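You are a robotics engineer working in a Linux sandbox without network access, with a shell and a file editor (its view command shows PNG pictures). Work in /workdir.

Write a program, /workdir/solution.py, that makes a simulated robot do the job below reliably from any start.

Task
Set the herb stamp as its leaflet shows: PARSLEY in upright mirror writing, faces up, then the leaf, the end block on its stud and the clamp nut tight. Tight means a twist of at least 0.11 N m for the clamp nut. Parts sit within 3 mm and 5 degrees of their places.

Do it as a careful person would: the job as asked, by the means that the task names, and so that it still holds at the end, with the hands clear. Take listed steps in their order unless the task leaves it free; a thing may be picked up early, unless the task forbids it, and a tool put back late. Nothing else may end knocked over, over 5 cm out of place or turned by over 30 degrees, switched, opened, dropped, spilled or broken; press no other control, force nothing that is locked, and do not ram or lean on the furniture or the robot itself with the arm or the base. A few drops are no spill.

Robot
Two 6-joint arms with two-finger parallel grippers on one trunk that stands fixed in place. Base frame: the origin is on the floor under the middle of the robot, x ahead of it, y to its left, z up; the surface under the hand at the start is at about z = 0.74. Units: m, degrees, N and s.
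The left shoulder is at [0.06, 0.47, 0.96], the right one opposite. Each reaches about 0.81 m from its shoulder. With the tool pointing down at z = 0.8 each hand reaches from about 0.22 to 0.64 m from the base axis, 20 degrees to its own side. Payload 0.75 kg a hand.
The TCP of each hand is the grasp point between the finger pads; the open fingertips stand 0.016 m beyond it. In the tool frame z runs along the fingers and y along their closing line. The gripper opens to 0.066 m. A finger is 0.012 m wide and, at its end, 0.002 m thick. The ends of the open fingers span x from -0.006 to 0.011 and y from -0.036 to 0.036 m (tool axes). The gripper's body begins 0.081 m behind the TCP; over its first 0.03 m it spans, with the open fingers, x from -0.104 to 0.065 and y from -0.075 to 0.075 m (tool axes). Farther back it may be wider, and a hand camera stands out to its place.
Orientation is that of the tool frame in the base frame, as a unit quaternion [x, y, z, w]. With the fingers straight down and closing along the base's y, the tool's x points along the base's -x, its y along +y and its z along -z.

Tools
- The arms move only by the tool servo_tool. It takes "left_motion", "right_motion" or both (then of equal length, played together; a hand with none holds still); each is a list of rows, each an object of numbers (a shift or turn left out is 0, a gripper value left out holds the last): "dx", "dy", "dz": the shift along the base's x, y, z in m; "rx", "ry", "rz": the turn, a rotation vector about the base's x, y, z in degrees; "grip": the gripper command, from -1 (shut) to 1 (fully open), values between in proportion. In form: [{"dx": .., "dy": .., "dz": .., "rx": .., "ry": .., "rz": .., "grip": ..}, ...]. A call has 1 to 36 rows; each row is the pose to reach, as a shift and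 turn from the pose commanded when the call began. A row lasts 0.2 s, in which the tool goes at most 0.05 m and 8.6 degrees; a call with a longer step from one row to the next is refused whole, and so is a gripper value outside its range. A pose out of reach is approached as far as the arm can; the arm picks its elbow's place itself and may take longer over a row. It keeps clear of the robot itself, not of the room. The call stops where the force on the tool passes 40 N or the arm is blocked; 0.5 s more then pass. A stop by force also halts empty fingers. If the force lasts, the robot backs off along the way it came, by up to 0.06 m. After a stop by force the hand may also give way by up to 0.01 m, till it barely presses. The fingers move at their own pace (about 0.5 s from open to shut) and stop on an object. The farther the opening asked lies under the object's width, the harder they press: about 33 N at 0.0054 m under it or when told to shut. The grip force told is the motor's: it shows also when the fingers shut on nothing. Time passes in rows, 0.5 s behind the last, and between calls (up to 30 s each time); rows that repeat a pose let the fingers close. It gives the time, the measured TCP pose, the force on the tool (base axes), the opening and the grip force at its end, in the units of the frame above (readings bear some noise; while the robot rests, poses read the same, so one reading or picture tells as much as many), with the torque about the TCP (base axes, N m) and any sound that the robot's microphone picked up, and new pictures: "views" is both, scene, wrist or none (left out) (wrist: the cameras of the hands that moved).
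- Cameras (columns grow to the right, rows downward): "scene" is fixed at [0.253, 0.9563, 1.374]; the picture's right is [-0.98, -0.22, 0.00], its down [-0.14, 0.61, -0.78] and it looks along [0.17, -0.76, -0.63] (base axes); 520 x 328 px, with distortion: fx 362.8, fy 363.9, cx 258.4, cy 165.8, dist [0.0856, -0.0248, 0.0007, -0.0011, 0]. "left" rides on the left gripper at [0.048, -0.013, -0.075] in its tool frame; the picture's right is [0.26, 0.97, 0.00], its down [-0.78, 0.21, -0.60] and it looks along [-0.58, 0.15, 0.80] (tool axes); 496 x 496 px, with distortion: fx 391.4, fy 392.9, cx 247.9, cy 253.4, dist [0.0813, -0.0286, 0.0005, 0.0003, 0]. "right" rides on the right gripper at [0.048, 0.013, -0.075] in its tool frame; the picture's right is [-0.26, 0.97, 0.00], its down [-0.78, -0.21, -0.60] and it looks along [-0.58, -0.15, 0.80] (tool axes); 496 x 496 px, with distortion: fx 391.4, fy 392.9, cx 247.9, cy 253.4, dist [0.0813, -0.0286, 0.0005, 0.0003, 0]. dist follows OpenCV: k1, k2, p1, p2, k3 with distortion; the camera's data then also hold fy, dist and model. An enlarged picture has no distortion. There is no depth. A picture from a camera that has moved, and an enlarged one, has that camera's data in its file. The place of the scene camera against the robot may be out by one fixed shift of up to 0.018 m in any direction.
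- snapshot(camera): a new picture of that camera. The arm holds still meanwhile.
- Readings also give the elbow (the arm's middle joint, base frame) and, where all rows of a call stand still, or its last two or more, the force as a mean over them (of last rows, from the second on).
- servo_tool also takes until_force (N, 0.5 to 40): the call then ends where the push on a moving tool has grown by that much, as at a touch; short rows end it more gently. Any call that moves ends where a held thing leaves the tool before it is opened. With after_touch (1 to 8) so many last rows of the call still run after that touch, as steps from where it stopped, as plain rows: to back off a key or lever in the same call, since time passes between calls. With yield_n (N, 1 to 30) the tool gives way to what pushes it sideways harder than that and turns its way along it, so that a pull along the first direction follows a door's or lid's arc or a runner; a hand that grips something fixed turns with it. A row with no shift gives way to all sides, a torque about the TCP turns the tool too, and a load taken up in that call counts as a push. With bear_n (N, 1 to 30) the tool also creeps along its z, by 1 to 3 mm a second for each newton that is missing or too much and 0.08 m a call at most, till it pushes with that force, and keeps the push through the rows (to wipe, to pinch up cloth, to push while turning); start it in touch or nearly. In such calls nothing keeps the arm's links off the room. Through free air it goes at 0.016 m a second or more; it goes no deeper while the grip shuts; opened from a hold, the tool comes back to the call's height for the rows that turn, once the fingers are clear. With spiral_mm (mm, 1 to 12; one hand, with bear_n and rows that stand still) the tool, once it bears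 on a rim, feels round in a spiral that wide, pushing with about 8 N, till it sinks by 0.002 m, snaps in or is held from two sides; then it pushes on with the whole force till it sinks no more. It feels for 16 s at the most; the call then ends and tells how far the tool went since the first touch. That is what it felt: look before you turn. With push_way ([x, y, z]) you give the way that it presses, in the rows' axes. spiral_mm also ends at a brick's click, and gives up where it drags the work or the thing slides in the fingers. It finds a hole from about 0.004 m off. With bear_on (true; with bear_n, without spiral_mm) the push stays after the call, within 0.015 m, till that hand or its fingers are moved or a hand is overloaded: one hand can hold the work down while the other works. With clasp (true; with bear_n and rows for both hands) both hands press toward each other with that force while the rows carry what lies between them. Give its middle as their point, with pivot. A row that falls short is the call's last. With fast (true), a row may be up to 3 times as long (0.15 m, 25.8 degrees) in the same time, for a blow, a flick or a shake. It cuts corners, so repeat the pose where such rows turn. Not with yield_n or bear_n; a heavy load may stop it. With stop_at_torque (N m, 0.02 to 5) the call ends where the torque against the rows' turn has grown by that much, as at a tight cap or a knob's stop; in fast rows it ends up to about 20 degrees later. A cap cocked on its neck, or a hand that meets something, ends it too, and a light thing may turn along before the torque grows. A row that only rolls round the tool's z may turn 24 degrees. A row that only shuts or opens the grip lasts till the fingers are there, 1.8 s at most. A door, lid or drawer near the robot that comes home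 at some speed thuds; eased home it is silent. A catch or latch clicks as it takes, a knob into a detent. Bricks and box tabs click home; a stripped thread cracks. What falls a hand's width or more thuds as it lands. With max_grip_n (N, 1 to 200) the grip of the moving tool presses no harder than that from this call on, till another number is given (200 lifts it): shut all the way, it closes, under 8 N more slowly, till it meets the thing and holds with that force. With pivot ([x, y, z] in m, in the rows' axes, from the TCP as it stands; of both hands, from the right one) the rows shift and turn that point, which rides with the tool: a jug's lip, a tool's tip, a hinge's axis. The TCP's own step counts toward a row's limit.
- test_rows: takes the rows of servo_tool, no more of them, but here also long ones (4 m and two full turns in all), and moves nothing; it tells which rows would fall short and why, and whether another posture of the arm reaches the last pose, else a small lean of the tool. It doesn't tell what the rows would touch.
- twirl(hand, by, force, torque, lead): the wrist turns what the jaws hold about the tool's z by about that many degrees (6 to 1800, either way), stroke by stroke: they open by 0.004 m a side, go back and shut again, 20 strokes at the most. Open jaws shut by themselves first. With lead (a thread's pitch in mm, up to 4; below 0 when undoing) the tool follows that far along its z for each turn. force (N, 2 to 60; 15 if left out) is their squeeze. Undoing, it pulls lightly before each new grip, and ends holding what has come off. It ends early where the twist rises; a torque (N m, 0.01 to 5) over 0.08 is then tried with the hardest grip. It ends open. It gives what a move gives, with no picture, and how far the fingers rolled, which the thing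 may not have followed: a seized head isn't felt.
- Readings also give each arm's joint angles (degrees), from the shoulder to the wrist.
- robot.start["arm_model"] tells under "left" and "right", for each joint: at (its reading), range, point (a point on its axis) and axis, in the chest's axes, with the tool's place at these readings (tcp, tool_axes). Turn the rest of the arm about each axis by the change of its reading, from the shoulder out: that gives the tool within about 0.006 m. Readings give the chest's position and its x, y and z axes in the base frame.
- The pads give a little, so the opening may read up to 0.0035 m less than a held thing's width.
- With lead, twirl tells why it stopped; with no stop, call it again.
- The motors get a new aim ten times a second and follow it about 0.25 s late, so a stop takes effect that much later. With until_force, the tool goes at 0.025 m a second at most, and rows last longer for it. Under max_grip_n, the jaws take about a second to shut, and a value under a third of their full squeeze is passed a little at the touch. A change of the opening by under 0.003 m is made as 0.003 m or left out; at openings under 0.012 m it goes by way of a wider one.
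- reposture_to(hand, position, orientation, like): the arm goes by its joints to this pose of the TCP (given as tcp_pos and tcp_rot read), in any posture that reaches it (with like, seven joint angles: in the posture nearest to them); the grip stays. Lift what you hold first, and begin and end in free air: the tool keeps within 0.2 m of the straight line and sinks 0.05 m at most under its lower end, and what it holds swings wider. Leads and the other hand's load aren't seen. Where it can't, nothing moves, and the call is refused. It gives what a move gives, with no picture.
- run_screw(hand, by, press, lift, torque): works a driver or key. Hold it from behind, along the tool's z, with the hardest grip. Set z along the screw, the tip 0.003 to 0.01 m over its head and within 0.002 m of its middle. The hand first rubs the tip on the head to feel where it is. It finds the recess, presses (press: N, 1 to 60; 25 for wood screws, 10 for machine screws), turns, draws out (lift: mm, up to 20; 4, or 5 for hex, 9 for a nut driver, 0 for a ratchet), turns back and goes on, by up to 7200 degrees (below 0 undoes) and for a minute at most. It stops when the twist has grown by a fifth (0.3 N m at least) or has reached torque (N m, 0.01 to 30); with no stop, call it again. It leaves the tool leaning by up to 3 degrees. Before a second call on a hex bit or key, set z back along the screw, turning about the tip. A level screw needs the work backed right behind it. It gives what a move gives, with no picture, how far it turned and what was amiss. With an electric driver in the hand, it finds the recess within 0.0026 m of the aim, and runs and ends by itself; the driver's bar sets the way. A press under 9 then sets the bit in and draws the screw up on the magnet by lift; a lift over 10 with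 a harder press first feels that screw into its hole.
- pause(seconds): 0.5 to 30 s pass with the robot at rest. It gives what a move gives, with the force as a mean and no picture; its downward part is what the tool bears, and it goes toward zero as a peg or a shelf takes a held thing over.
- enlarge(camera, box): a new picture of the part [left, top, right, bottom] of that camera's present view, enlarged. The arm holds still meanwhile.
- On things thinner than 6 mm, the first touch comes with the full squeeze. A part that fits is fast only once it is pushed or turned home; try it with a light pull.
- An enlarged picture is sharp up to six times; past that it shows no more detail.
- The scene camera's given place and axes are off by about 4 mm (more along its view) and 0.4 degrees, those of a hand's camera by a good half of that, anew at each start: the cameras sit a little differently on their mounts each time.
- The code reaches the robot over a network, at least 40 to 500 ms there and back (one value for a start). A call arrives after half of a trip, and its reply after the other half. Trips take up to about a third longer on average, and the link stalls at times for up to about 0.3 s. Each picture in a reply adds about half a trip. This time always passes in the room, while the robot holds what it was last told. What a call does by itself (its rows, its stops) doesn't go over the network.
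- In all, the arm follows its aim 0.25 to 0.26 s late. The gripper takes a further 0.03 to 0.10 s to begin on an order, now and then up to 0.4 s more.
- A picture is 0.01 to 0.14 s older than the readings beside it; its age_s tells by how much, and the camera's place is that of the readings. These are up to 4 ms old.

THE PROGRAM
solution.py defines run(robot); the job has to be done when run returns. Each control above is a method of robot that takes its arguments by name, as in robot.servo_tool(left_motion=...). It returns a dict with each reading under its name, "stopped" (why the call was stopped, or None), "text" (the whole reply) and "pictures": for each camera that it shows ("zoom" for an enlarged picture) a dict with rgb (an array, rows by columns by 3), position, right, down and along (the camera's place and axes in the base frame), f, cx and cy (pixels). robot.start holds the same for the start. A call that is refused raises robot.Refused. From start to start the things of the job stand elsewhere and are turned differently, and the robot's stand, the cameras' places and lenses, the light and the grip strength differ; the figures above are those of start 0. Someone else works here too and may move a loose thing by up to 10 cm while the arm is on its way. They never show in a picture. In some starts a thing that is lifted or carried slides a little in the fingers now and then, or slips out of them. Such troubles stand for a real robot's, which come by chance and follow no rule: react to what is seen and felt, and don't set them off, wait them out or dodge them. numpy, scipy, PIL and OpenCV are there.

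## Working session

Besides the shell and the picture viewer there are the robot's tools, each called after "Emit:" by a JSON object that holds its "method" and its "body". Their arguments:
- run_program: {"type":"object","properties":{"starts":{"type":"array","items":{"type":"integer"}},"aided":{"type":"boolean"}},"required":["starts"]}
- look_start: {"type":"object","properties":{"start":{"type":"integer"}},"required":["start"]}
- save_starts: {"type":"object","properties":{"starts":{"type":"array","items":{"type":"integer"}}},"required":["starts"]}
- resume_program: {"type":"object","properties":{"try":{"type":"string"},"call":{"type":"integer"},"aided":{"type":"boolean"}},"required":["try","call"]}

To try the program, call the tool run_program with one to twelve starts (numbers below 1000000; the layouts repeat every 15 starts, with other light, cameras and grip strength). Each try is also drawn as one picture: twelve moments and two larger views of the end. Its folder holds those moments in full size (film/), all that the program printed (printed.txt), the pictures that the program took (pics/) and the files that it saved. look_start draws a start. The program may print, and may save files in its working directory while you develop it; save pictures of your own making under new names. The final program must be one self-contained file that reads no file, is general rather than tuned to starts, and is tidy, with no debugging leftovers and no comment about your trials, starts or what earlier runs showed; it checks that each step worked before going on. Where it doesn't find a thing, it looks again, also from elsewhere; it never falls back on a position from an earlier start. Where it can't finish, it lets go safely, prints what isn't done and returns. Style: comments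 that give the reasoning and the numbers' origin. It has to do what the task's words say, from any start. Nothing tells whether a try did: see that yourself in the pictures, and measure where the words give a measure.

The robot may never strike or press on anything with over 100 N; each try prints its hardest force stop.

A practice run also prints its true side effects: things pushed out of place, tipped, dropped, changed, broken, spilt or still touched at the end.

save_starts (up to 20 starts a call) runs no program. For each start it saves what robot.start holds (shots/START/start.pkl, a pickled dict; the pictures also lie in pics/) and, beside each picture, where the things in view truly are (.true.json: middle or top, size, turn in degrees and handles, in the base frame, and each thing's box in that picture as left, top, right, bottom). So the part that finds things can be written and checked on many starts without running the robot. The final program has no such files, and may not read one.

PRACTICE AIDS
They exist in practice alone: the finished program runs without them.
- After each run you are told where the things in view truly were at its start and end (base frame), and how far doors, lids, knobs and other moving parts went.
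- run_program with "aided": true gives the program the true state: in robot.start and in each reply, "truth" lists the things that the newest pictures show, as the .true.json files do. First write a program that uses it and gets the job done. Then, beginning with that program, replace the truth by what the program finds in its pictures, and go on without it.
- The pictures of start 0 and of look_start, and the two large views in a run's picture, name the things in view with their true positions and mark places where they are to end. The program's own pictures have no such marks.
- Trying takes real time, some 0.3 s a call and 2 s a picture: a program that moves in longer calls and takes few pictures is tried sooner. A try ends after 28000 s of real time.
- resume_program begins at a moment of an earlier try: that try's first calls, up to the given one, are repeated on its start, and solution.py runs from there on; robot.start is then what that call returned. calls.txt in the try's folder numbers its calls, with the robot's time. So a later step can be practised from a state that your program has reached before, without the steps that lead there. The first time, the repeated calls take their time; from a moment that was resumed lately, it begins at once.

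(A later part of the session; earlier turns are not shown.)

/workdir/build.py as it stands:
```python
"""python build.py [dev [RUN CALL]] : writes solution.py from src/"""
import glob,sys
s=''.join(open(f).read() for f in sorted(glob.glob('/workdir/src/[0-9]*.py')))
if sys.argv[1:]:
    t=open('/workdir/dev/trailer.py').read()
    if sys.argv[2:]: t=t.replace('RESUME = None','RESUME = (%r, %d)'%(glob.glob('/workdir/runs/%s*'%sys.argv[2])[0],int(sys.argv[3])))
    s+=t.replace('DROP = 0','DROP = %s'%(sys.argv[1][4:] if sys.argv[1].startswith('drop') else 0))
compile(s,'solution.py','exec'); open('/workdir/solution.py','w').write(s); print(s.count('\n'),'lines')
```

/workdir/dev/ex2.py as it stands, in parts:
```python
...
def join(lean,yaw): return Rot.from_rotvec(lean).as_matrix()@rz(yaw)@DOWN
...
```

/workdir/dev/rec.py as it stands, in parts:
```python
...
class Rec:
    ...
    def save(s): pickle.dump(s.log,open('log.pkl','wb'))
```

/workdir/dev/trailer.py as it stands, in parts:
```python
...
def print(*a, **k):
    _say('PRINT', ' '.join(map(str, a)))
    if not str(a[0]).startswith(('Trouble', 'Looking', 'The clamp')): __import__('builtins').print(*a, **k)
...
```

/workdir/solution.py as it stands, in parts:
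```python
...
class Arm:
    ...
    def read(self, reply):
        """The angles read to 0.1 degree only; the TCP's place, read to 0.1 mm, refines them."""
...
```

```bash
cd /workdir; python build.py; wc -l solution.py; awk 'length>120' solution.py | wc -l; python -m pyflakes solution.py 2>&1 | head; grep -n -i "truth\|debug\|start [0-9]\|trial\|open(\|imwrite\|\.save\|pickle" solution.py | head; python -c "import ast;ast.parse(open('solution.py').read())"; diff solution.py snap/solution_063.py | head -50; cp solution.py snap/solution_066.py
```

```text
2556 lines
2556 solution.py
0
python3.13: No module named pyflakes
1443c1443
<         # misses tell of close looks that failed: the shape, its expected pose, and whether from above.
---
>         # misses are the shapes that a close look failed to find, and the poses they were expected in.
1579,1582c1579,1582
<         # A look from the side tells less, and so does one that expected another side to be up.
<         count = sum(1 if from_above and np.abs(pose[2, :3]) @ np.abs(fit.pose[2, :3]) > 0.97 else 0.3
<                     for shape, pose, from_above in self.misses
<                     if shape is fit.shape and flat_distance(middle_of(shape, fit.pose), middle_of(shape, pose)) < 25)
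---
>         ups = [pose[2, :3] for shape, pose in self.misses
>                if shape is fit.shape and flat_distance(middle_of(shape, fit.pose), middle_of(shape, pose)) < 25]
>         # It may well be there, but with another side up.
>         count = sum(1 if np.abs(up) @ np.abs(fit.pose[2, :3]) > 0.97 else 0.3 for up in ups)
1626,1632d1625
<     def hidden(self, view, thing):
<         """Whether a loose or spare block hides more than a corner of the thing."""
<         blocks = [(block.shape, block.pose) for block in self.blocks.values()
<                   if block is not thing and not block.lost and not self.at_holder(block, 0)]
<         whole, left = (seen_edges(view, thing.model, thing.pose, 1.5, screens)[1] for screens in ((), blocks))
<         return whole - left > 0.15
< 
1648c1641
<             self.misses.append((thing.model, thing.pose, unit(view.eye - thing.middle)[2] > 0.6))
---
>             self.misses.append((thing.model, thing.pose))
2139,2141c2132
<         # If a leaning hand has a neighbour before its camera now, the first look has to do.
<         if not self.bench.hidden(view := hand.look(), thing):
<             self.watch_again(hand, thing, 5, view)
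---
>         self.watch_again(hand, thing, 5)
```

Emit:
{"method": "run_program", "body": {"starts": [511,512,513,514,515,516,517,518,519,520], "aided": false}}

```text
start 511: the program ran to its end; ended at 1259 s after 465 calls; force stops 0; side effects: none; picture: runs/066_start511/film.png
truly, at the start (base frame, m): stamp holder middle [0.491, 0.045, 0.758], turned 6.0 degrees; letter e block middle [0.579, 0.122, 0.755], turned -44.0 degrees; letter s block middle [0.414, 0.149, 0.755], turned -45.0 degrees; letter a block middle [0.346, 0.181, 0.755], turned 143.0 degrees; letter p block middle [0.402, 0.108, 0.755], turned 12.0 degrees; leaf block middle [0.528, 0.117, 0.755], turned -3.0 degrees; letter y block middle [0.662, 0.36, 0.755], turned 97.0 degrees; letter r block middle [0.416, 0.255, 0.755], turned 37.0 degrees; letter l block middle [0.482, -0.085, 0.755], turned 95.0 degrees; end block middle [0.429, -0.041, 0.748], turned -166.0 degrees; clamp nut middle [0.466, -0.145, 0.746], turned 164.0 degrees; letter f block middle [0.487, 0.313, 0.763], turned -90.0 degrees; letter t block middle [0.539, 0.229, 0.763], turned -90.0 degrees; letter board middle [0.539, 0.25, 0.746], turned -90.0 degrees; letter v block middle [0.591, 0.187, 0.763], turned -90.0 degrees; thumb nut middle [0.444, -0.32, 0.747], turned -90.0 degrees
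truly, at the end (base frame, m): stamp holder middle [0.36, 0.051, 0.758], turned 17.0 degrees; letter e block middle [0.36, 0.051, 0.763], turned 17.0 degrees; letter s block middle [0.392, 0.06, 0.763], turned 17.0 degrees; letter a block middle [0.425, 0.07, 0.763], turned 17.0 degrees; letter p block middle [0.441, 0.075, 0.763], turned 17.0 degrees; leaf block middle [0.327, 0.041, 0.763], turned 17.0 degrees; letter y block middle [0.343, 0.046, 0.763], turned 17.0 degrees; letter r block middle [0.409, 0.065, 0.763], turned 17.0 degrees; letter l block middle [0.376, 0.055, 0.763], turned 17.0 degrees; end block middle [0.293, 0.03, 0.756], turned 16.0 degrees; clamp nut middle [0.281, 0.027, 0.77], turned 168.0 degrees; ribbon die middle [0.449, -0.61, 0.747], turned -90.0 degrees; clover die middle [0.459, -0.69, 0.747], turned -90.0 degrees; bridge bar middle [0.439, -0.455, 0.746], turned -87.0 degrees; square die middle [0.464, -0.77, 0.747], turned -90.0 degrees; piston middle [0.541, -0.655, 0.753], turned -90.0 degrees
Trouble: the L is not where it was
Looking for the L
The stamp is set, and the clamp nut took a twist of 0.19 N m.

start 512: the program ran to its end; ended at 1148 s after 464 calls; force stops 0; side effects: none; picture: runs/066_start512/film.png
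truly, at the start (base frame, m): stamp holder middle [0.396, -0.064, 0.758], turned -164.0 degrees; letter e block middle [0.427, 0.174, 0.755], turned -78.0 degrees; letter s block middle [0.493, 0.341, 0.755], turned -112.0 degrees; letter a block middle [0.602, -0.142, 0.762], turned -51.0 degrees; letter p block middle [0.403, 0.253, 0.755], turned -110.0 degrees; leaf block middle [0.543, -0.06, 0.755], turned 155.0 degrees; letter y block middle [0.441, -0.168, 0.755], turned 87.0 degrees; letter r block middle [0.646, 0.08, 0.755], turned 172.0 degrees; letter l block middle [0.69, 0.17, 0.755], turned 34.0 degrees; end block middle [0.332, 0.039, 0.748], turned 90.0 degrees; clamp nut middle [0.49, -0.297, 0.746], turned -120.0 degrees; letter f block middle [0.487, 0.213, 0.763], turned -90.0 degrees; letter t block middle [0.539, 0.129, 0.763], turned -90.0 degrees; letter board middle [0.539, 0.15, 0.746], turned -90.0 degrees; letter b block middle [0.591, 0.171, 0.763], turned -90.0 degrees; letter v block middle [0.591, 0.087, 0.763], turned -90.0 degrees
truly, at the end (base frame, m): stamp holder middle [0.38, -0.099, 0.758], turned 172.0 degrees; letter e block middle [0.38, -0.099, 0.763], turned 173.0 degrees; letter s block middle [0.346, -0.095, 0.763], turned 172.0 degrees; letter a block middle [0.313, -0.09, 0.763], turned 172.0 degrees; letter p block middle [0.296, -0.088, 0.763], turned 172.0 degrees; leaf block middle [0.414, -0.104, 0.763], turned 172.0 degrees; letter y block middle [0.397, -0.101, 0.763], turned 172.0 degrees; letter r block middle [0.33, -0.092, 0.763], turned 172.0 degrees; letter l block middle [0.363, -0.097, 0.763], turned 172.0 degrees; end block middle [0.45, -0.108, 0.756], turned 172.0 degrees; clamp nut middle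 [0.462, -0.11, 0.77], turned 38.0 degrees; bridge bar middle [0.439, -0.555, 0.746], turned -87.0 degrees; ribbon die middle [0.449, -0.71, 0.747], turned -90.0 degrees; clover die middle [0.459, -0.79, 0.747], turned -90.0 degrees; piston middle [0.541, -0.755, 0.753], turned -90.0 degrees; thumb nut middle [0.514, -0.41, 0.747], turned -90.0 degrees
The stamp is set, and the clamp nut took a twist of 0.23 N m.

start 513: the program ran to its end; ended at 1043 s after 433 calls; force stops 0; side effects: none; picture: runs/066_start513/film.png
truly, at the start (base frame, m): stamp holder middle [0.373, -0.034, 0.758], turned 15.0 degrees; letter e block middle [0.77, 0.401, 0.755], turned 93.0 degrees; letter s block middle [0.582, 0.121, 0.755], turned 75.0 degrees; letter a block middle [0.657, 0.107, 0.755], turned 134.0 degrees; letter p block middle [0.564, 0.057, 0.755], turned 13.0 degrees; leaf block middle [0.429, 0.321, 0.755], turned -29.0 degrees; letter y block middle [0.354, 0.199, 0.755], turned 16.0 degrees; letter r block middle [0.706, 0.337, 0.755], turned -153.0 degrees; letter l block middle [0.379, 0.324, 0.755], turned -140.0 degrees; end block middle [0.399, 0.106, 0.748], turned -77.0 degrees; clamp nut middle [0.564, 0.173, 0.746], turned -60.0 degrees; letter f block middle [0.537, 0.363, 0.763], turned -90.0 degrees; letter t block middle [0.589, 0.279, 0.763], turned -90.0 degrees; letter board middle [0.589, 0.3, 0.746], turned -90.0 degrees; letter b block middle [0.641, 0.321, 0.763], turned -90.0 degrees; letter v block middle [0.641, 0.237, 0.763], turned -90.0 degrees
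truly, at the end (base frame, m): stamp holder middle [0.373, 0.027, 0.758], turned 36.0 degrees; letter e block middle [0.372, 0.026, 0.763], turned 36.0 degrees; letter s block middle [0.4, 0.046, 0.763], turned 36.0 degrees; letter a block middle [0.427, 0.066, 0.763], turned 36.0 degrees; letter p block middle [0.441, 0.076, 0.763], turned 36.0 degrees; leaf block middle [0.345, 0.006, 0.763], turned 36.0 degrees; letter y block middle [0.358, 0.016, 0.763], turned 36.0 degrees; letter r block middle [0.413, 0.056, 0.763], turned 36.0 degrees; letter l block middle [0.386, 0.036, 0.763], turned 36.0 degrees; end block middle [0.316, -0.015, 0.756], turned 36.0 degrees; clamp nut middle [0.306, -0.022, 0.77], turned 142.0 degrees; ribbon die middle [0.499, -0.56, 0.747], turned -90.0 degrees; clover die middle [0.509, -0.64, 0.747], turned -90.0 degrees; square die middle [0.514, -0.72, 0.747], turned -90.0 degrees; bridge bar middle [0.489, -0.405, 0.746], turned -87.0 degrees; piston middle [0.591, -0.605, 0.753], turned -90.0 degrees
The stamp is set, and the clamp nut took a twist of 0.22 N m.

start 514: the program ran to its end; ended at 1319 s after 486 calls; force stops 0; side effects: none; picture: runs/066_start514/film.png
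truly, at the start (base frame, m): stamp holder middle [0.421, -0.127, 0.758], turned 54.0 degrees; letter e block middle [0.48, 0.019, 0.755], turned -106.0 degrees; letter s block middle [0.54, -0.02, 0.755], turned 97.0 degrees; letter a block middle [0.403, 0.25, 0.755], turned 26.0 degrees; letter p block middle [0.382, 0.14, 0.755], turned 60.0 degrees; leaf block middle [0.585, -0.03, 0.755], turned -172.0 degrees; letter y block middle [0.443, 0.31, 0.755], turned -89.0 degrees; letter r block middle [0.741, 0.21, 0.755], turned 173.0 degrees; letter l block middle [0.595, -0.114, 0.755], turned 108.0 degrees; end block middle [0.551, -0.184, 0.748], turned 88.0 degrees; clamp nut middle [0.461, -0.301, 0.746], turned -90.0 degrees; thumb nut middle [0.444, -0.42, 0.747], turned -90.0 degrees; thumb nut middle [0.514, -0.41, 0.747], turned -90.0 degrees; press screw middle [0.619, -0.41, 0.776], turned -90.0 degrees; screw holder middle [0.619, -0.41, 0.757], turned -90.0 degrees; herb marker middle [0.659, -0.115, 0.743], turned -86.0 degrees
truly, at the end (base frame, m): stamp holder middle [0.297, 0.067, 0.758], turned 86.0 degrees; letter e block middle [0.297, 0.067, 0.763], turned 86.0 degrees; letter s block middle [0.3, 0.101, 0.763], turned 86.0 degrees; letter a block middle [0.302, 0.135, 0.763], turned 86.0 degrees; letter p block middle [0.304, 0.151, 0.763], turned 86.0 degrees; leaf block middle [0.295, 0.032, 0.763], turned 86.0 degrees; letter y block middle [0.296, 0.05, 0.763], turned 86.0 degrees; letter r block middle [0.301, 0.118, 0.763], turned 86.0 degrees; letter l block middle [0.299, 0.084, 0.763], turned 86.0 degrees; end block middle [0.292, -0.004, 0.756], turned 85.0 degrees; clamp nut middle [0.291, -0.015, 0.77], turned 32.0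 degrees; bridge bar middle [0.439, -0.555, 0.746], turned -87.0 degrees; ribbon die middle [0.449, -0.71, 0.747], turned -90.0 degrees; thumb nut middle [0.444, -0.42, 0.747], turned -90.0 degrees; clover die middle [0.459, -0.79, 0.747], turned -90.0 degrees; piston middle [0.541, -0.755, 0.753], turned -90.0 degrees
Trouble: the E is not where it was
Looking for the E
Trouble: stopped in row 11 (right hand): the held thing left the tool; the commanded pose is now the measured one
Looking for the clamp nut
The stamp is set, and the clamp nut took a twist of 0.23 N m.

start 515: the program ran to its end; ended at 1102 s after 429 calls; force stops 0; side effects: none; picture: runs/066_start515/film.png
truly, at the start (base frame, m): stamp holder middle [0.545, -0.002, 0.758], turned -95.0 degrees; letter e block middle [0.343, 0.355, 0.755], turned -5.0 degrees; letter s block middle [0.333, 0.13, 0.755], turned -160.0 degrees; letter a block middle [0.681, 0.263, 0.755], turned -127.0 degrees; letter p block middle [0.518, 0.226, 0.755], turned -151.0 degrees; leaf block middle [0.447, 0.036, 0.755], turned 129.0 degrees; letter y block middle [0.347, 0.178, 0.755], turned 163.0 degrees; letter r block middle [0.417, 0.351, 0.755], turned 3.0 degrees; letter l block middle [0.581, 0.153, 0.748], turned 35.0 degrees; end block middle [0.395, 0.293, 0.748], turned -36.0 degrees; clamp nut middle [0.487, -0.136, 0.746], turned -166.0 degrees; letter t block middle [0.539, 0.329, 0.763], turned -90.0 degrees; thumb nut middle [0.444, -0.22, 0.747], turned -90.0 degrees; letter f block middle [0.487, 0.413, 0.763], turned -90.0 degrees; letter board middle [0.539, 0.35, 0.746], turned -90.0 degrees; letter v block middle [0.591, 0.287, 0.763], turned -90.0 degrees
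truly, at the end (base frame, m): stamp holder middle [0.444, 0.138, 0.758], turned -107.0 degrees; letter e block middle [0.444, 0.138, 0.763], turned -107.0 degrees; letter s block middle [0.434, 0.106, 0.763], turned -107.0 degrees; letter a block middle [0.425, 0.073, 0.763], turned -107.0 degrees; letter p block middle [0.42, 0.057, 0.763], turned -107.0 degrees; leaf block middle [0.454, 0.171, 0.763], turned -107.0 degrees; letter y block middle [0.449, 0.155, 0.763], turned -107.0 degrees; letter r block middle [0.429, 0.09, 0.763], turned -107.0 degrees; letter l block middle [0.439, 0.122, 0.763], turned -107.0 degrees; end block middle [0.464, 0.206, 0.756], turned -108.0 degrees; clamp nut middle [0.468, 0.217, 0.77], turned 76.0 degrees; clover die middle [0.459, -0.59, 0.747], turned -90.0 degrees; ribbon die middle [0.449, -0.51, 0.747], turned -90.0 degrees; square die middle [0.464, -0.67, 0.747], turned -90.0 degrees; piston middle [0.541, -0.555, 0.753], turned -90.0 degrees; letter f block middle [0.487, 0.413, 0.763], turned -90.0 degrees
Trouble: the leaf is not where it was
Looking for the leaf
Looking for the L
The stamp is set, and the clamp nut took a twist of 0.16 N m.

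start 516: the program ran to its end; ended at 1102 s after 434 calls; force stops 0; side effects: none; picture: runs/066_start516/film.png
truly, at the start (base frame, m): stamp holder middle [0.358, -0.041, 0.758], turned 176.0 degrees; letter e block middle [0.651, 0.271, 0.755], turned -145.0 degrees; letter s block middle [0.495, 0.067, 0.755], turned 135.0 degrees; letter a block middle [0.348, 0.146, 0.755], turned 154.0 degrees; letter p block middle [0.442, 0.151, 0.755], turned 99.0 degrees; leaf block middle [0.486, 0.461, 0.755], turned 50.0 degrees; letter y block middle [0.299, 0.232, 0.755], turned 22.0 degrees; letter r block middle [0.402, 0.059, 0.755], turned -55.0 degrees; letter l block middle [0.342, 0.079, 0.755], turned -132.0 degrees; end block middle [0.536, -0.023, 0.748], turned 13.0 degrees; clamp nut middle [0.559, 0.047, 0.746], turned -42.0 degrees; letter t block middle [0.539, 0.279, 0.763], turned -90.0 degrees; letter f block middle [0.487, 0.363, 0.763], turned -90.0 degrees; letter board middle [0.539, 0.3, 0.746], turned -90.0 degrees; letter v block middle [0.591, 0.237, 0.763], turned -90.0 degrees; letter b block middle [0.591, 0.321, 0.763], turned -90.0 degrees
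truly, at the end (base frame, m): stamp holder middle [0.372, 0.034, 0.758], turned -146.0 degrees; letter e block middle [0.373, 0.035, 0.763], turned -146.0 degrees; letter s block middle [0.344, 0.016, 0.763], turned -146.0 degrees; letter a block middle [0.316, -0.003, 0.763], turned -146.0 degrees; letter p block middle [0.302, -0.013, 0.763], turned -146.0 degrees; leaf block middle [0.401, 0.054, 0.763], turned -146.0 degrees; letter y block middle [0.387, 0.044, 0.763], turned -146.0 degrees; letter r block middle [0.33, 0.006, 0.763], turned -146.0 degrees; letter l block middle [0.359, 0.025, 0.763], turned -146.0 degrees; end block middle [0.431, 0.074, 0.756], turned -147.0 degrees; clamp nut middle [0.441, 0.08, 0.77], turned 157.0 degrees; ribbon die middle [0.449, -0.56, 0.747], turned -90.0 degrees; clover die middle [0.459, -0.64, 0.747], turned -90.0 degrees; square die middle [0.464, -0.72, 0.747], turned -90.0 degrees; bridge bar middle [0.439, -0.405, 0.746], turned -87.0 degrees; piston middle [0.541, -0.605, 0.753], turned -90.0 degrees
The stamp is set, and the clamp nut took a twist of 0.27 N m.

start 517: the program ran to its end; ended at 1105 s after 444 calls; force stops 0; side effects: none; picture: runs/066_start517/film.png
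truly, at the start (base frame, m): stamp holder middle [0.564, -0.29, 0.758], turned 82.0 degrees; letter e block middle [0.331, -0.143, 0.755], turned 56.0 degrees; letter s block middle [0.471, 0.164, 0.751], turned 70.0 degrees; letter a block middle [0.523, -0.143, 0.755], turned -93.0 degrees; letter p block middle [0.579, -0.133, 0.755], turned 1.0 degrees; leaf block middle [0.651, 0.208, 0.755], turned 134.0 degrees; letter y block middle [0.38, -0.125, 0.755], turned -43.0 degrees; letter r block middle [0.473, -0.216, 0.755], turned -145.0 degrees; letter l block middle [0.449, -0.077, 0.755], turned -6.0 degrees; end block middle [0.429, -0.374, 0.748], turned 29.0 degrees; clamp nut middle [0.436, -0.308, 0.746], turned 119.0 degrees; thumb nut middle [0.444, -0.52, 0.747], turned -90.0 degrees; thumb nut middle [0.514, -0.51, 0.747], turned -90.0 degrees; press screw middle [0.619, -0.51, 0.776], turned -90.0 degrees; herb marker middle [0.659, -0.215, 0.743], turned -86.0 degrees; screw holder middle [0.619, -0.51, 0.757], turned -90.0 degrees
truly, at the end (base frame, m): stamp holder middle [0.531, -0.289, 0.758], turned 92.0 degrees; letter e block middle [0.531, -0.289, 0.763], turned 92.0 degrees; letter s block middle [0.53, -0.255, 0.763], turned 92.0 degrees; letter a block middle [0.528, -0.221, 0.763], turned 92.0 degrees; letter p block middle [0.528, -0.204, 0.763], turned 92.0 degrees; leaf block middle [0.532, -0.323, 0.763], turned 92.0 degrees; letter r block middle [0.529, -0.238, 0.763], turned 92.0 degrees; letter l block middle [0.53, -0.272, 0.763], turned 92.0 degrees; bridge bar middle [0.439, -0.655, 0.746], turned -87.0 degrees; thumb nut middle [0.444, -0.52, 0.747], turned -90.0 degrees; thumb nut middle [0.514, -0.51, 0.747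], turned -90.0 degrees; ribbon die middle [0.449, -0.81, 0.747], turned -90.0 degrees; press screw middle [0.619, -0.51, 0.776], turned -90.0 degrees; clover die middle [0.459, -0.89, 0.747], turned -90.0 degrees; screw holder middle [0.619, -0.51, 0.757], turned -90.0 degrees; piston middle [0.541, -0.855, 0.753], turned -90.0 degrees
Looking for the S
The stamp is set, and the clamp nut took a twist of 0.23 N m.

start 518: the program ran to its end; ended at 980 s after 384 calls; force stops 0; side effects: none; picture: runs/066_start518/film.png
truly, at the start (base frame, m): stamp holder middle [0.327, -0.011, 0.758], turned 83.0 degrees; letter e block middle [0.471, 0.503, 0.755], turned 5.0 degrees; letter s block middle [0.47, 0.116, 0.755], turned -27.0 degrees; letter a block middle [0.532, 0.475, 0.755], turned -34.0 degrees; letter p block middle [0.56, 0.181, 0.755], turned -139.0 degrees; leaf block middle [0.712, 0.416, 0.755], turned 39.0 degrees; letter y block middle [0.506, 0.198, 0.755], turned 45.0 degrees; letter r block middle [0.309, 0.264, 0.755], turned -154.0 degrees; letter l block middle [0.38, 0.167, 0.755], turned 44.0 degrees; end block middle [0.495, -0.078, 0.748], turned -115.0 degrees; clamp nut middle [0.437, 0.023, 0.746], turned -15.0 degrees; letter t block middle [0.539, 0.329, 0.763], turned -90.0 degrees; letter f block middle [0.487, 0.413, 0.763], turned -90.0 degrees; letter board middle [0.539, 0.35, 0.746], turned -90.0 degrees; thumb nut middle [0.444, -0.22, 0.747], turned -90.0 degrees; letter v block middle [0.591, 0.287, 0.763], turned -90.0 degrees
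truly, at the end (base frame, m): stamp holder middle [0.306, 0.063, 0.758], turned 70.0 degrees; letter e block middle [0.305, 0.062, 0.763], turned 69.0 degrees; letter s block middle [0.318, 0.094, 0.763], turned 69.0 degrees; letter a block middle [0.329, 0.126, 0.763], turned 69.0 degrees; letter p block middle [0.336, 0.142, 0.763], turned 69.0 degrees; leaf block middle [0.294, 0.03, 0.763], turned 69.0 degrees; letter y block middle [0.3, 0.046, 0.763], turned 69.0 degrees; letter r block middle [0.324, 0.11, 0.763], turned 69.0 degrees; letter l block middle [0.312, 0.078, 0.763], turned 69.0 degrees; end block middle [0.281, -0.004, 0.756], turned 69.0 degrees; clamp nut middle [0.277, -0.015, 0.77], turned -107.0 degrees; clover die middle [0.459, -0.59, 0.747], turned -90.0 degrees; ribbon die middle [0.449, -0.51, 0.747], turned -90.0 degrees; square die middle [0.464, -0.67, 0.747], turned -90.0 degrees; piston middle [0.541, -0.555, 0.753], turned -90.0 degrees; letter f block middle [0.487, 0.413, 0.763], turned -90.0 degrees
The stamp is set, and the clamp nut took a twist of 0.15 N m.

start 519: the program ran to its end; ended at 1299 s after 455 calls; force stops 0; side effects: none; picture: runs/066_start519/film.png
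truly, at the start (base frame, m): stamp holder middle [0.379, -0.039, 0.758], turned 149.0 degrees; letter e block middle [0.616, 0.005, 0.755], turned -88.0 degrees; letter s block middle [0.541, 0.328, 0.755], turned 13.0 degrees; letter a block middle [0.656, 0.106, 0.755], turned 19.0 degrees; letter p block middle [0.686, 0.226, 0.755], turned -81.0 degrees; leaf block middle [0.532, -0.178, 0.755], turned 130.0 degrees; letter y block middle [0.682, 0.294, 0.755], turned -134.0 degrees; letter r block middle [0.349, 0.059, 0.755], turned -47.0 degrees; letter l block middle [0.297, 0.11, 0.755], turned -109.0 degrees; end block middle [0.538, -0.073, 0.748], turned -168.0 degrees; clamp nut middle [0.499, -0.289, 0.746], turned 117.0 degrees; letter f block middle [0.487, 0.213, 0.763], turned -90.0 degrees; letter b block middle [0.591, 0.171, 0.763], turned -90.0 degrees; letter board middle [0.539, 0.15, 0.746], turned -90.0 degrees; letter t block middle [0.539, 0.129, 0.763], turned -90.0 degrees; letter v block middle [0.591, 0.087, 0.763], turned -90.0 degrees
truly, at the end (base frame, m): stamp holder middle [0.376, -0.042, 0.758], turned 147.0 degrees; letter e block middle [0.377, -0.042, 0.763], turned 147.0 degrees; letter s block middle [0.349, -0.023, 0.763], turned 147.0 degrees; letter a block middle [0.32, -0.005, 0.763], turned 147.0 degrees; letter p block middle [0.306, 0.004, 0.763], turned 147.0 degrees; leaf block middle [0.406, -0.061, 0.763], turned 147.0 degrees; letter y block middle [0.391, -0.052, 0.763], turned 147.0 degrees; letter r block middle [0.334, -0.014, 0.763], turned 147.0 degrees; letter l block middle [0.363, -0.033, 0.763], turned 147.0 degrees; end block middle [0.436, -0.08, 0.756], turned 147.0 degrees; clamp nut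 middle [0.446, -0.087, 0.77], turned -109.0 degrees; bridge bar middle [0.439, -0.555, 0.746], turned -87.0 degrees; ribbon die middle [0.449, -0.71, 0.747], turned -90.0 degrees; thumb nut middle [0.444, -0.42, 0.747], turned -90.0 degrees; clover die middle [0.459, -0.79, 0.747], turned -90.0 degrees; piston middle [0.541, -0.755, 0.753], turned -90.0 degrees
Trouble: the P is not where it was
Looking for the P
The stamp is set, and the clamp nut took a twist of 0.22 N m.

start 520: the program ran to its end; ended at 1521 s after 601 calls; force stops 0; side effects: none; picture: runs/066_start520/film.png
truly, at the start (base frame, m): stamp holder middle [0.488, -0.074, 0.758], turned -111.0 degrees; letter e block middle [0.583, 0.059, 0.755], turned -146.0 degrees; letter s block middle [0.684, 0.329, 0.755], turned 134.0 degrees; letter a block middle [0.455, 0.059, 0.755], turned -130.0 degrees; letter p block middle [0.51, 0.098, 0.755], turned 87.0 degrees; leaf block middle [0.62, 0.437, 0.755], turned 81.0 degrees; letter y block middle [0.344, 0.015, 0.755], turned -140.0 degrees; letter r block middle [0.657, 0.24, 0.755], turned -44.0 degrees; letter l block middle [0.656, 0.188, 0.751], turned -85.0 degrees; end block middle [0.348, 0.27, 0.748], turned -163.0 degrees; clamp nut middle [0.396, 0.079, 0.746], turned -176.0 degrees; letter f block middle [0.487, 0.313, 0.763], turned -90.0 degrees; letter t block middle [0.539, 0.229, 0.763], turned -90.0 degrees; letter board middle [0.539, 0.25, 0.746], turned -90.0 degrees; letter b block middle [0.591, 0.271, 0.763], turned -90.0 degrees; letter v block middle [0.591, 0.187, 0.763], turned -90.0 degrees
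truly, at the end (base frame, m): stamp holder middle [0.397, 0.115, 0.758], turned -88.0 degrees; letter e block middle [0.397, 0.115, 0.763], turned -89.0 degrees; letter s block middle [0.398, 0.081, 0.763], turned -89.0 degrees; letter a block middle [0.399, 0.047, 0.763], turned -89.0 degrees; letter p block middle [0.399, 0.03, 0.763], turned -89.0 degrees; leaf block middle [0.396, 0.149, 0.763], turned -89.0 degrees; letter y block middle [0.396, 0.132, 0.763], turned -89.0 degrees; letter r block middle [0.398, 0.064, 0.763], turned -89.0 degrees; letter l block middle [0.397, 0.098, 0.763], turned -89.0 degrees; end block middle [0.395, 0.186, 0.756], turned -89.0 degrees; clamp nut middle [0.395, 0.198, 0.77], turned 89.0 degrees; ribbon die middle [0.449, -0.61, 0.747], turned -90.0 degrees; clover die middle [0.459, -0.69, 0.747], turned -90.0 degrees; bridge bar middle [0.439, -0.455, 0.746], turned -87.0 degrees; square die middle [0.464, -0.77, 0.747], turned -90.0 degrees; piston middle [0.541, -0.655, 0.753], turned -90.0 degrees
Trouble: stopped in row 6 (left hand): the held thing left the tool; the commanded pose is now the measured one
Looking for the clamp nut
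Trouble: the P is not in its place
Looking for the L
Looking for the end block
Trouble: stopped in row 7 (left hand): the held thing left the tool; the commanded pose is now the measured one
Looking for the L
Looking for the L
The stamp is set, and the clamp nut took a twist of 0.23 N m.
```

```bash
cd /workdir; ls runs/066_start517/ runs/066_start517/film; ls runs/066_start517/pics | tail -12; ls runs/066_start520/pics | tail -6; tail -30 runs/066_start517/calls.txt | cut -c1-200
```

```text
runs/066_start517/:
calls.txt
film
film.png
pics
printed.txt
solution.py

runs/066_start517/film:
00_0s.png
01_42s.png
02_68s.png
03_138s.png
04_204s.png
05_258s.png
06_363s.png
07_460s.png
08_634s.png
09_877s.png
10_974s.png
11_1105s.png
452_right.json
452_right.png
463_right.json
463_right.png
475_right.json
475_right.png
477_right.json
477_right.png
479_right.json
479_right.png
494_right.json
494_right.png
634_left.json
634_left.png
643_left.json
643_left.png
655_left.json
655_left.png
415 1052.8 s servo_tool
416 1054.1 s servo_tool
417 1055.3 s servo_tool
418 1056.6 s servo_tool
419 1057.8 s servo_tool
420 1059.3 s servo_tool
421 1062.4 s servo_tool
422 1063.2 s reposture_to
423 1067.1 s servo_tool
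424 1068.0 s servo_tool
425 1071.5 s servo_tool
426 1072.4 s servo_tool
427 1075.0 s servo_tool
428 1075.9 s servo_tool
429 1077.5 s servo_tool
430 1079.0 s servo_tool
431 1080.2 s servo_tool
432 1081.5 s servo_tool
433 1082.8 s servo_tool
434 1084.0 s servo_tool
435 1085.3 s servo_tool
436 1086.5 s servo_tool
437 1087.8 s servo_tool
438 1089.1 s servo_tool
439 1090.5 s servo_tool
440 1093.6 s servo_tool
441 1095.7 s servo_tool
442 1096.5 s servo_tool
443 1102.5 s servo_tool
444 1105.3 s servo_tool
```

View /workdir/runs/066_start517/film.png

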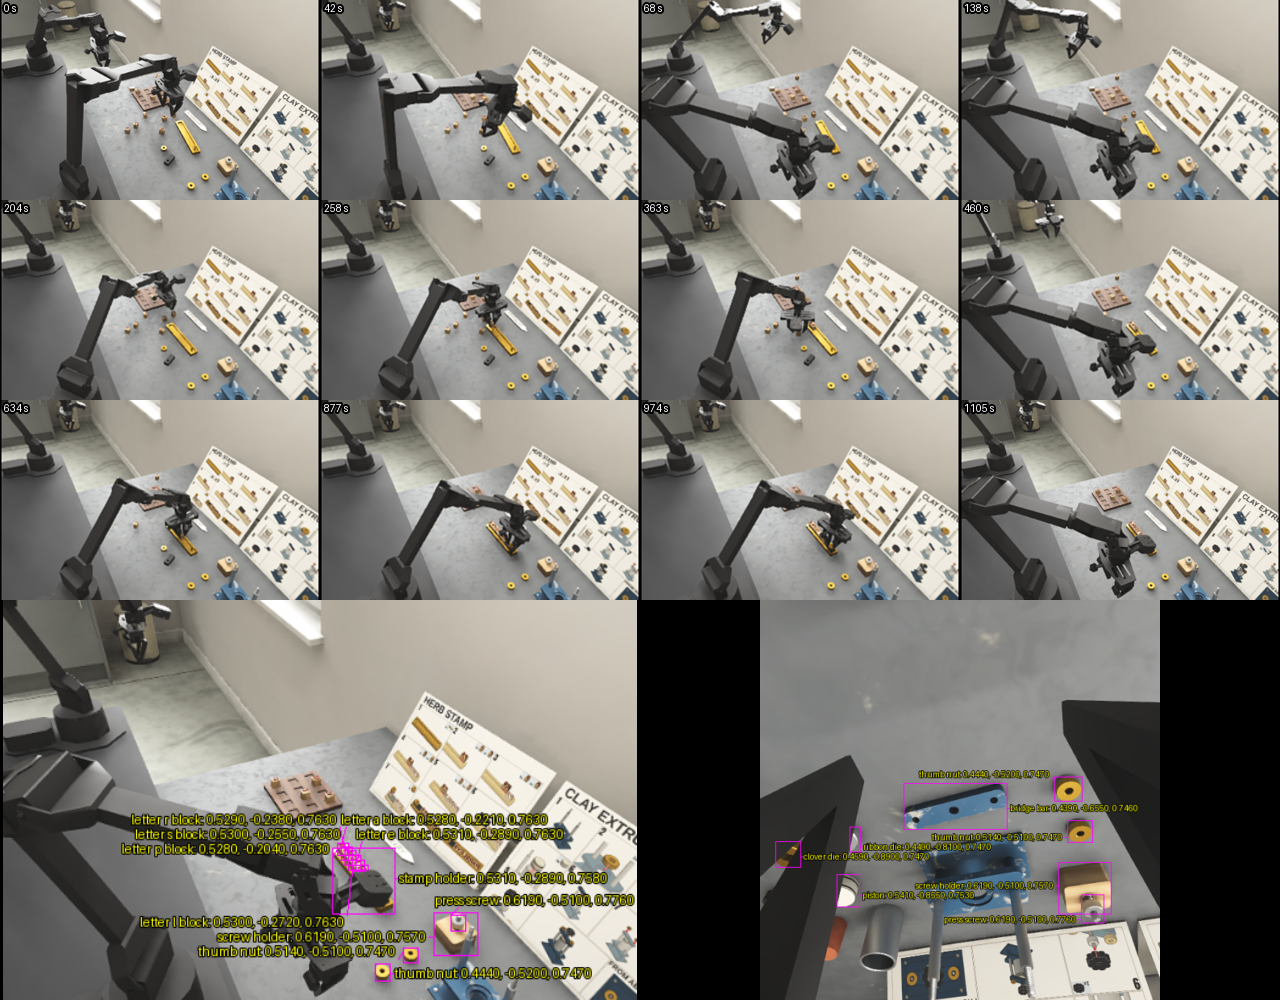

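View /workdir/runs/066_start520/film.png

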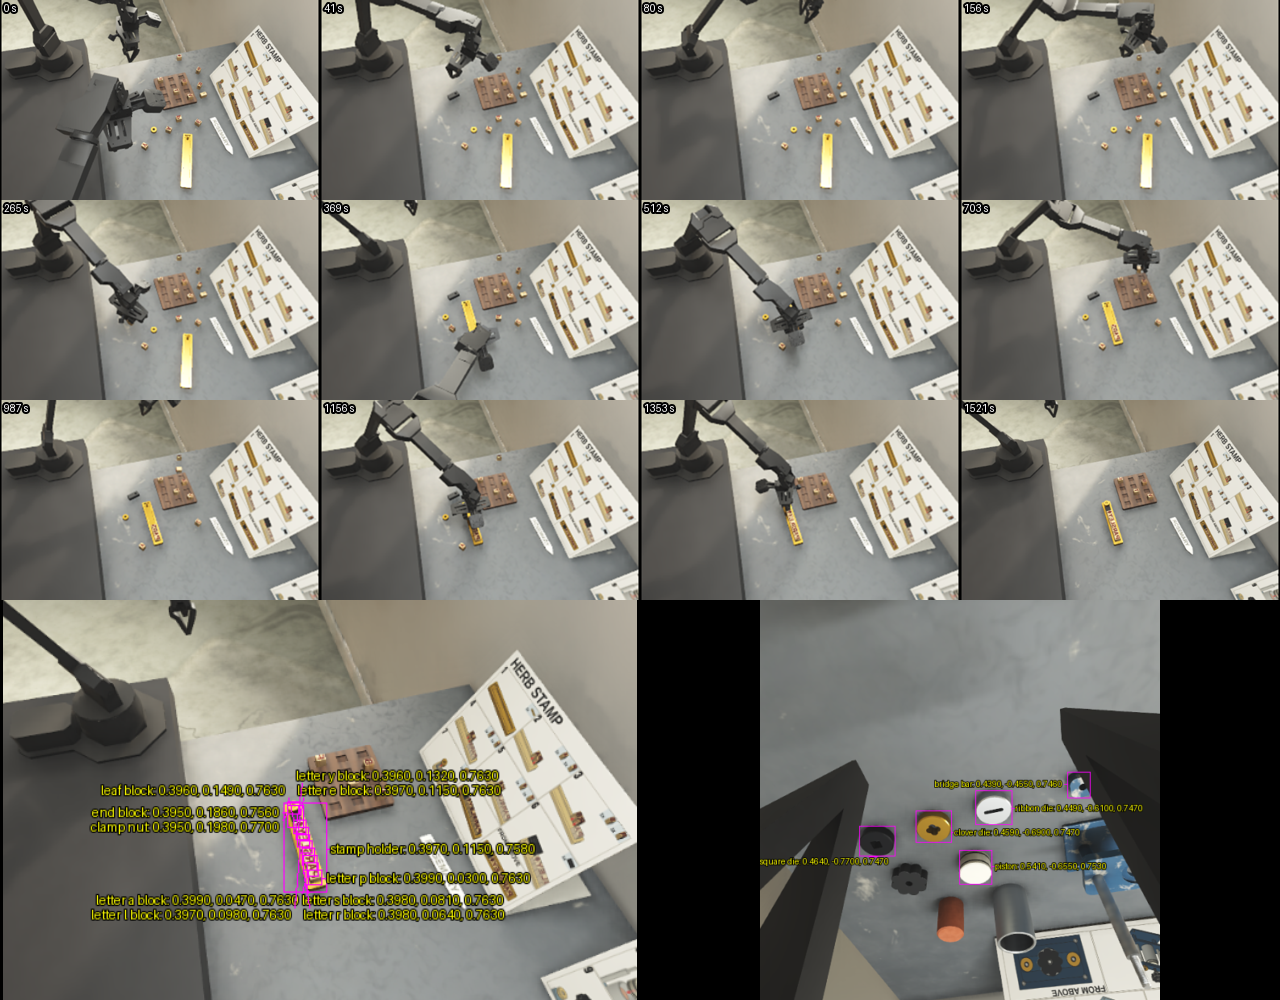

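```bash
cd /workdir; mkdir -p tmp; python - <<'E'
from PIL import Image
import glob
fs=sorted(glob.glob('runs/066_start517/pics/*_right.png'))[-2:]
print(fs)
im=Image.new('RGB',(1488,744))
for i,f in enumerate(fs): im.paste(Image.open(f).convert('RGB').resize((744,744),Image.LANCZOS),(744*i,0))
im.save('tmp/end517.png')
import numpy as np
# holder xy, yaw, then P A R S L E Y leaf end nut
D={511:[(360,51),(441,75),(425,70),(409,65),(392,60),(376,55),(360,51),(343,46),(327,41),(293,30),(281,27)],
512:[(380,-99),(296,-88),(313,-90),(330,-92),(346,-95),(363,-97),(380,-99),(397,-101),(414,-104),(450,-108),(462,-110)],
513:[(373,27),(441,76),(427,66),(413,56),(400,46),(386,36),(372,26),(358,16),(345,6),(316,-15),(306,-22)],
514:[(297,67),(304,151),(302,135),(301,118),(300,101),(299,84),(297,67),(296,50),(295,32),(292,-4),(291,-15)],
515:[(444,138),(420,57),(425,73),(429,90),(434,106),(439,122),(444,138),(449,155),(454,171),(464,206),(468,217)],
516:[(372,34),(302,-13),(316,-3),(330,6),(344,16),(359,25),(373,35),(387,44),(401,54),(431,74),(441,80)],
517:[(531,-289),(528,-204),(528,-221),(529,-238),(530,-255),(530,-272),(531,-289),None,(532,-323),None,None],
518:[(306,63),(336,142),(329,126),(324,110),(318,94),(312,78),(305,62),(300,46),(294,30),(281,-4),(277,-15)],
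519:[(376,-42),(306,4),(320,-5),(334,-14),(349,-23),(363,-33),(377,-42),(391,-52),(406,-61),(436,-80),(446,-87)],
520:[(397,115),(399,30),(399,47),(398,64),(398,81),(397,98),(397,115),(396,132),(396,149),(395,186),(395,198)]}
Y={511:17,512:172,513:36,514:86,515:-107,516:-146,517:92,518:70,519:147,520:-88}
T=[84.5-17*i for i in range(8)]+[-71,-83]
for s,d in D.items():
    a=np.radians(Y[s]);u=np.array([np.cos(a),np.sin(a)])
    print(s,' '.join('  - ' if p is None else '%4.1f'%np.linalg.norm(np.array(p)-d[0]-t*u) for p,t in zip(d[1:],T)))
E
```

```text
['runs/066_start517/pics/479_right.png', 'runs/066_start517/pics/494_right.png']
511  0.7  0.9  1.0  0.8  0.9  0.5  0.3  0.1  0.9  0.5
512  0.8  0.4  0.0  1.1  0.7  0.5  0.5  0.3  0.9  0.6
513  0.8  0.9  1.1  0.7  0.8  0.9  1.1  0.7  0.5  0.3
514  1.1  0.7  0.8  0.9  1.0  0.5  0.5  0.7  0.2  0.8
515  0.7  0.9  0.4  0.2  0.3  0.5  0.3  0.1  0.8  0.5
516  0.3  0.7  0.3  0.8  0.7  0.9  0.5  0.8  0.3  0.5
517  0.6  0.8  0.6  0.5  0.7  0.5   -   0.5   -    - 
518  1.2  0.4  0.9  0.7  0.6  1.0  0.6  0.6  0.8  0.6
519  0.9  0.7  0.6  1.3  0.8  0.6  0.6  1.1  0.8  0.4
520  1.1  0.6  0.9  0.5  0.8  0.5  0.6  0.5  0.5  0.9
```

View /workdir/tmp/end517.png

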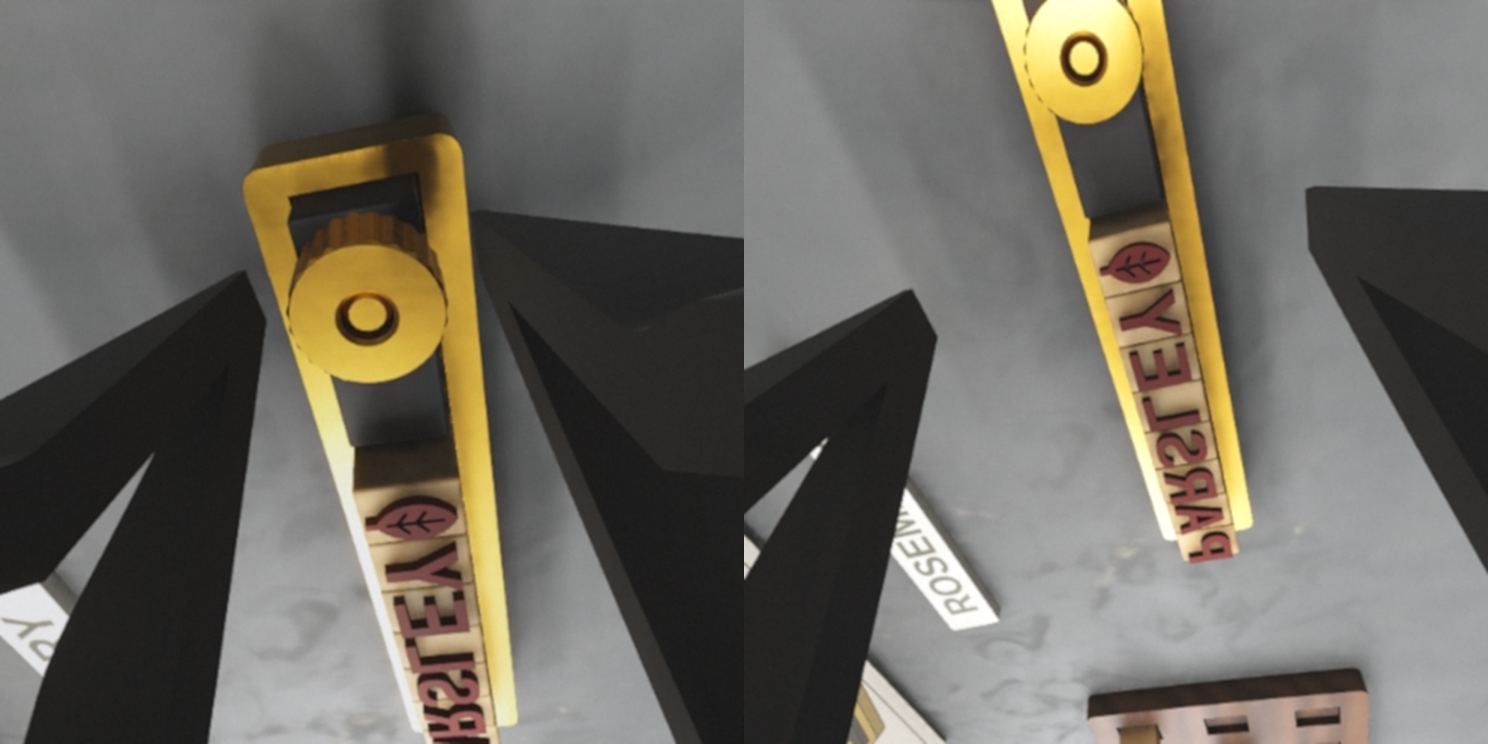

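```bash
cd /workdir; grep -n "TIGHT\|twist" solution.py | head -60
```

```text
921:        self.twist = reply[self.side + "_torque"][2]
2207:    # What the last joint's own friction adds to a twist's reading, as read with open fingers.
2208:    joint_twist = 0.035
2214:        # The twist that the nut took in each grip since it met its seat, and the yaw for the next grip.
2215:        self.twists, self.next_yaw = [], 0.0
2359:        for twists in ((0,), (2, -2, 0), (4, -4, 0)):
2360:            places = [shift(z=2.5) @ part.seat @ frame(turn(EZ * twist)) for twist in twists]
2422:    def twist_home(self):
2423:        """After a stop the wrist turns back a little, so the last twist is made in small steps and
2426:        self.twists.append(0.0)
2432:            readings.append(hand.twist - self.joint_twist)
2433:            twist = sum(readings[-3:]) / 3
2434:            gain = twist - self.twists[-1]
2435:            self.twists[-1] += max(gain, 0)
2436:            if twist > 0.22 or gain < (0.005 if self.tight and twist > 0.1 else -0.025):
2443:        return max(self.twists, default=0) > max(0.165 - 0.01 * len(self.twists), 0.13)
2448:        if len(self.twists) > 10:
2449:            raise Defeat(f"the clamp nut takes only {max(self.twists):.2f} N m in this grip")
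2450:        if self.twists:
2451:            self.twist_home()
2453:        if not self.twists or self.twists[-1] < 0.06 and not self.tight:
2455:            self.twist_home()
2552:        print(f"The stamp is set, and the clamp nut took a twist of {max(job.twists):.2f} N m.")
```

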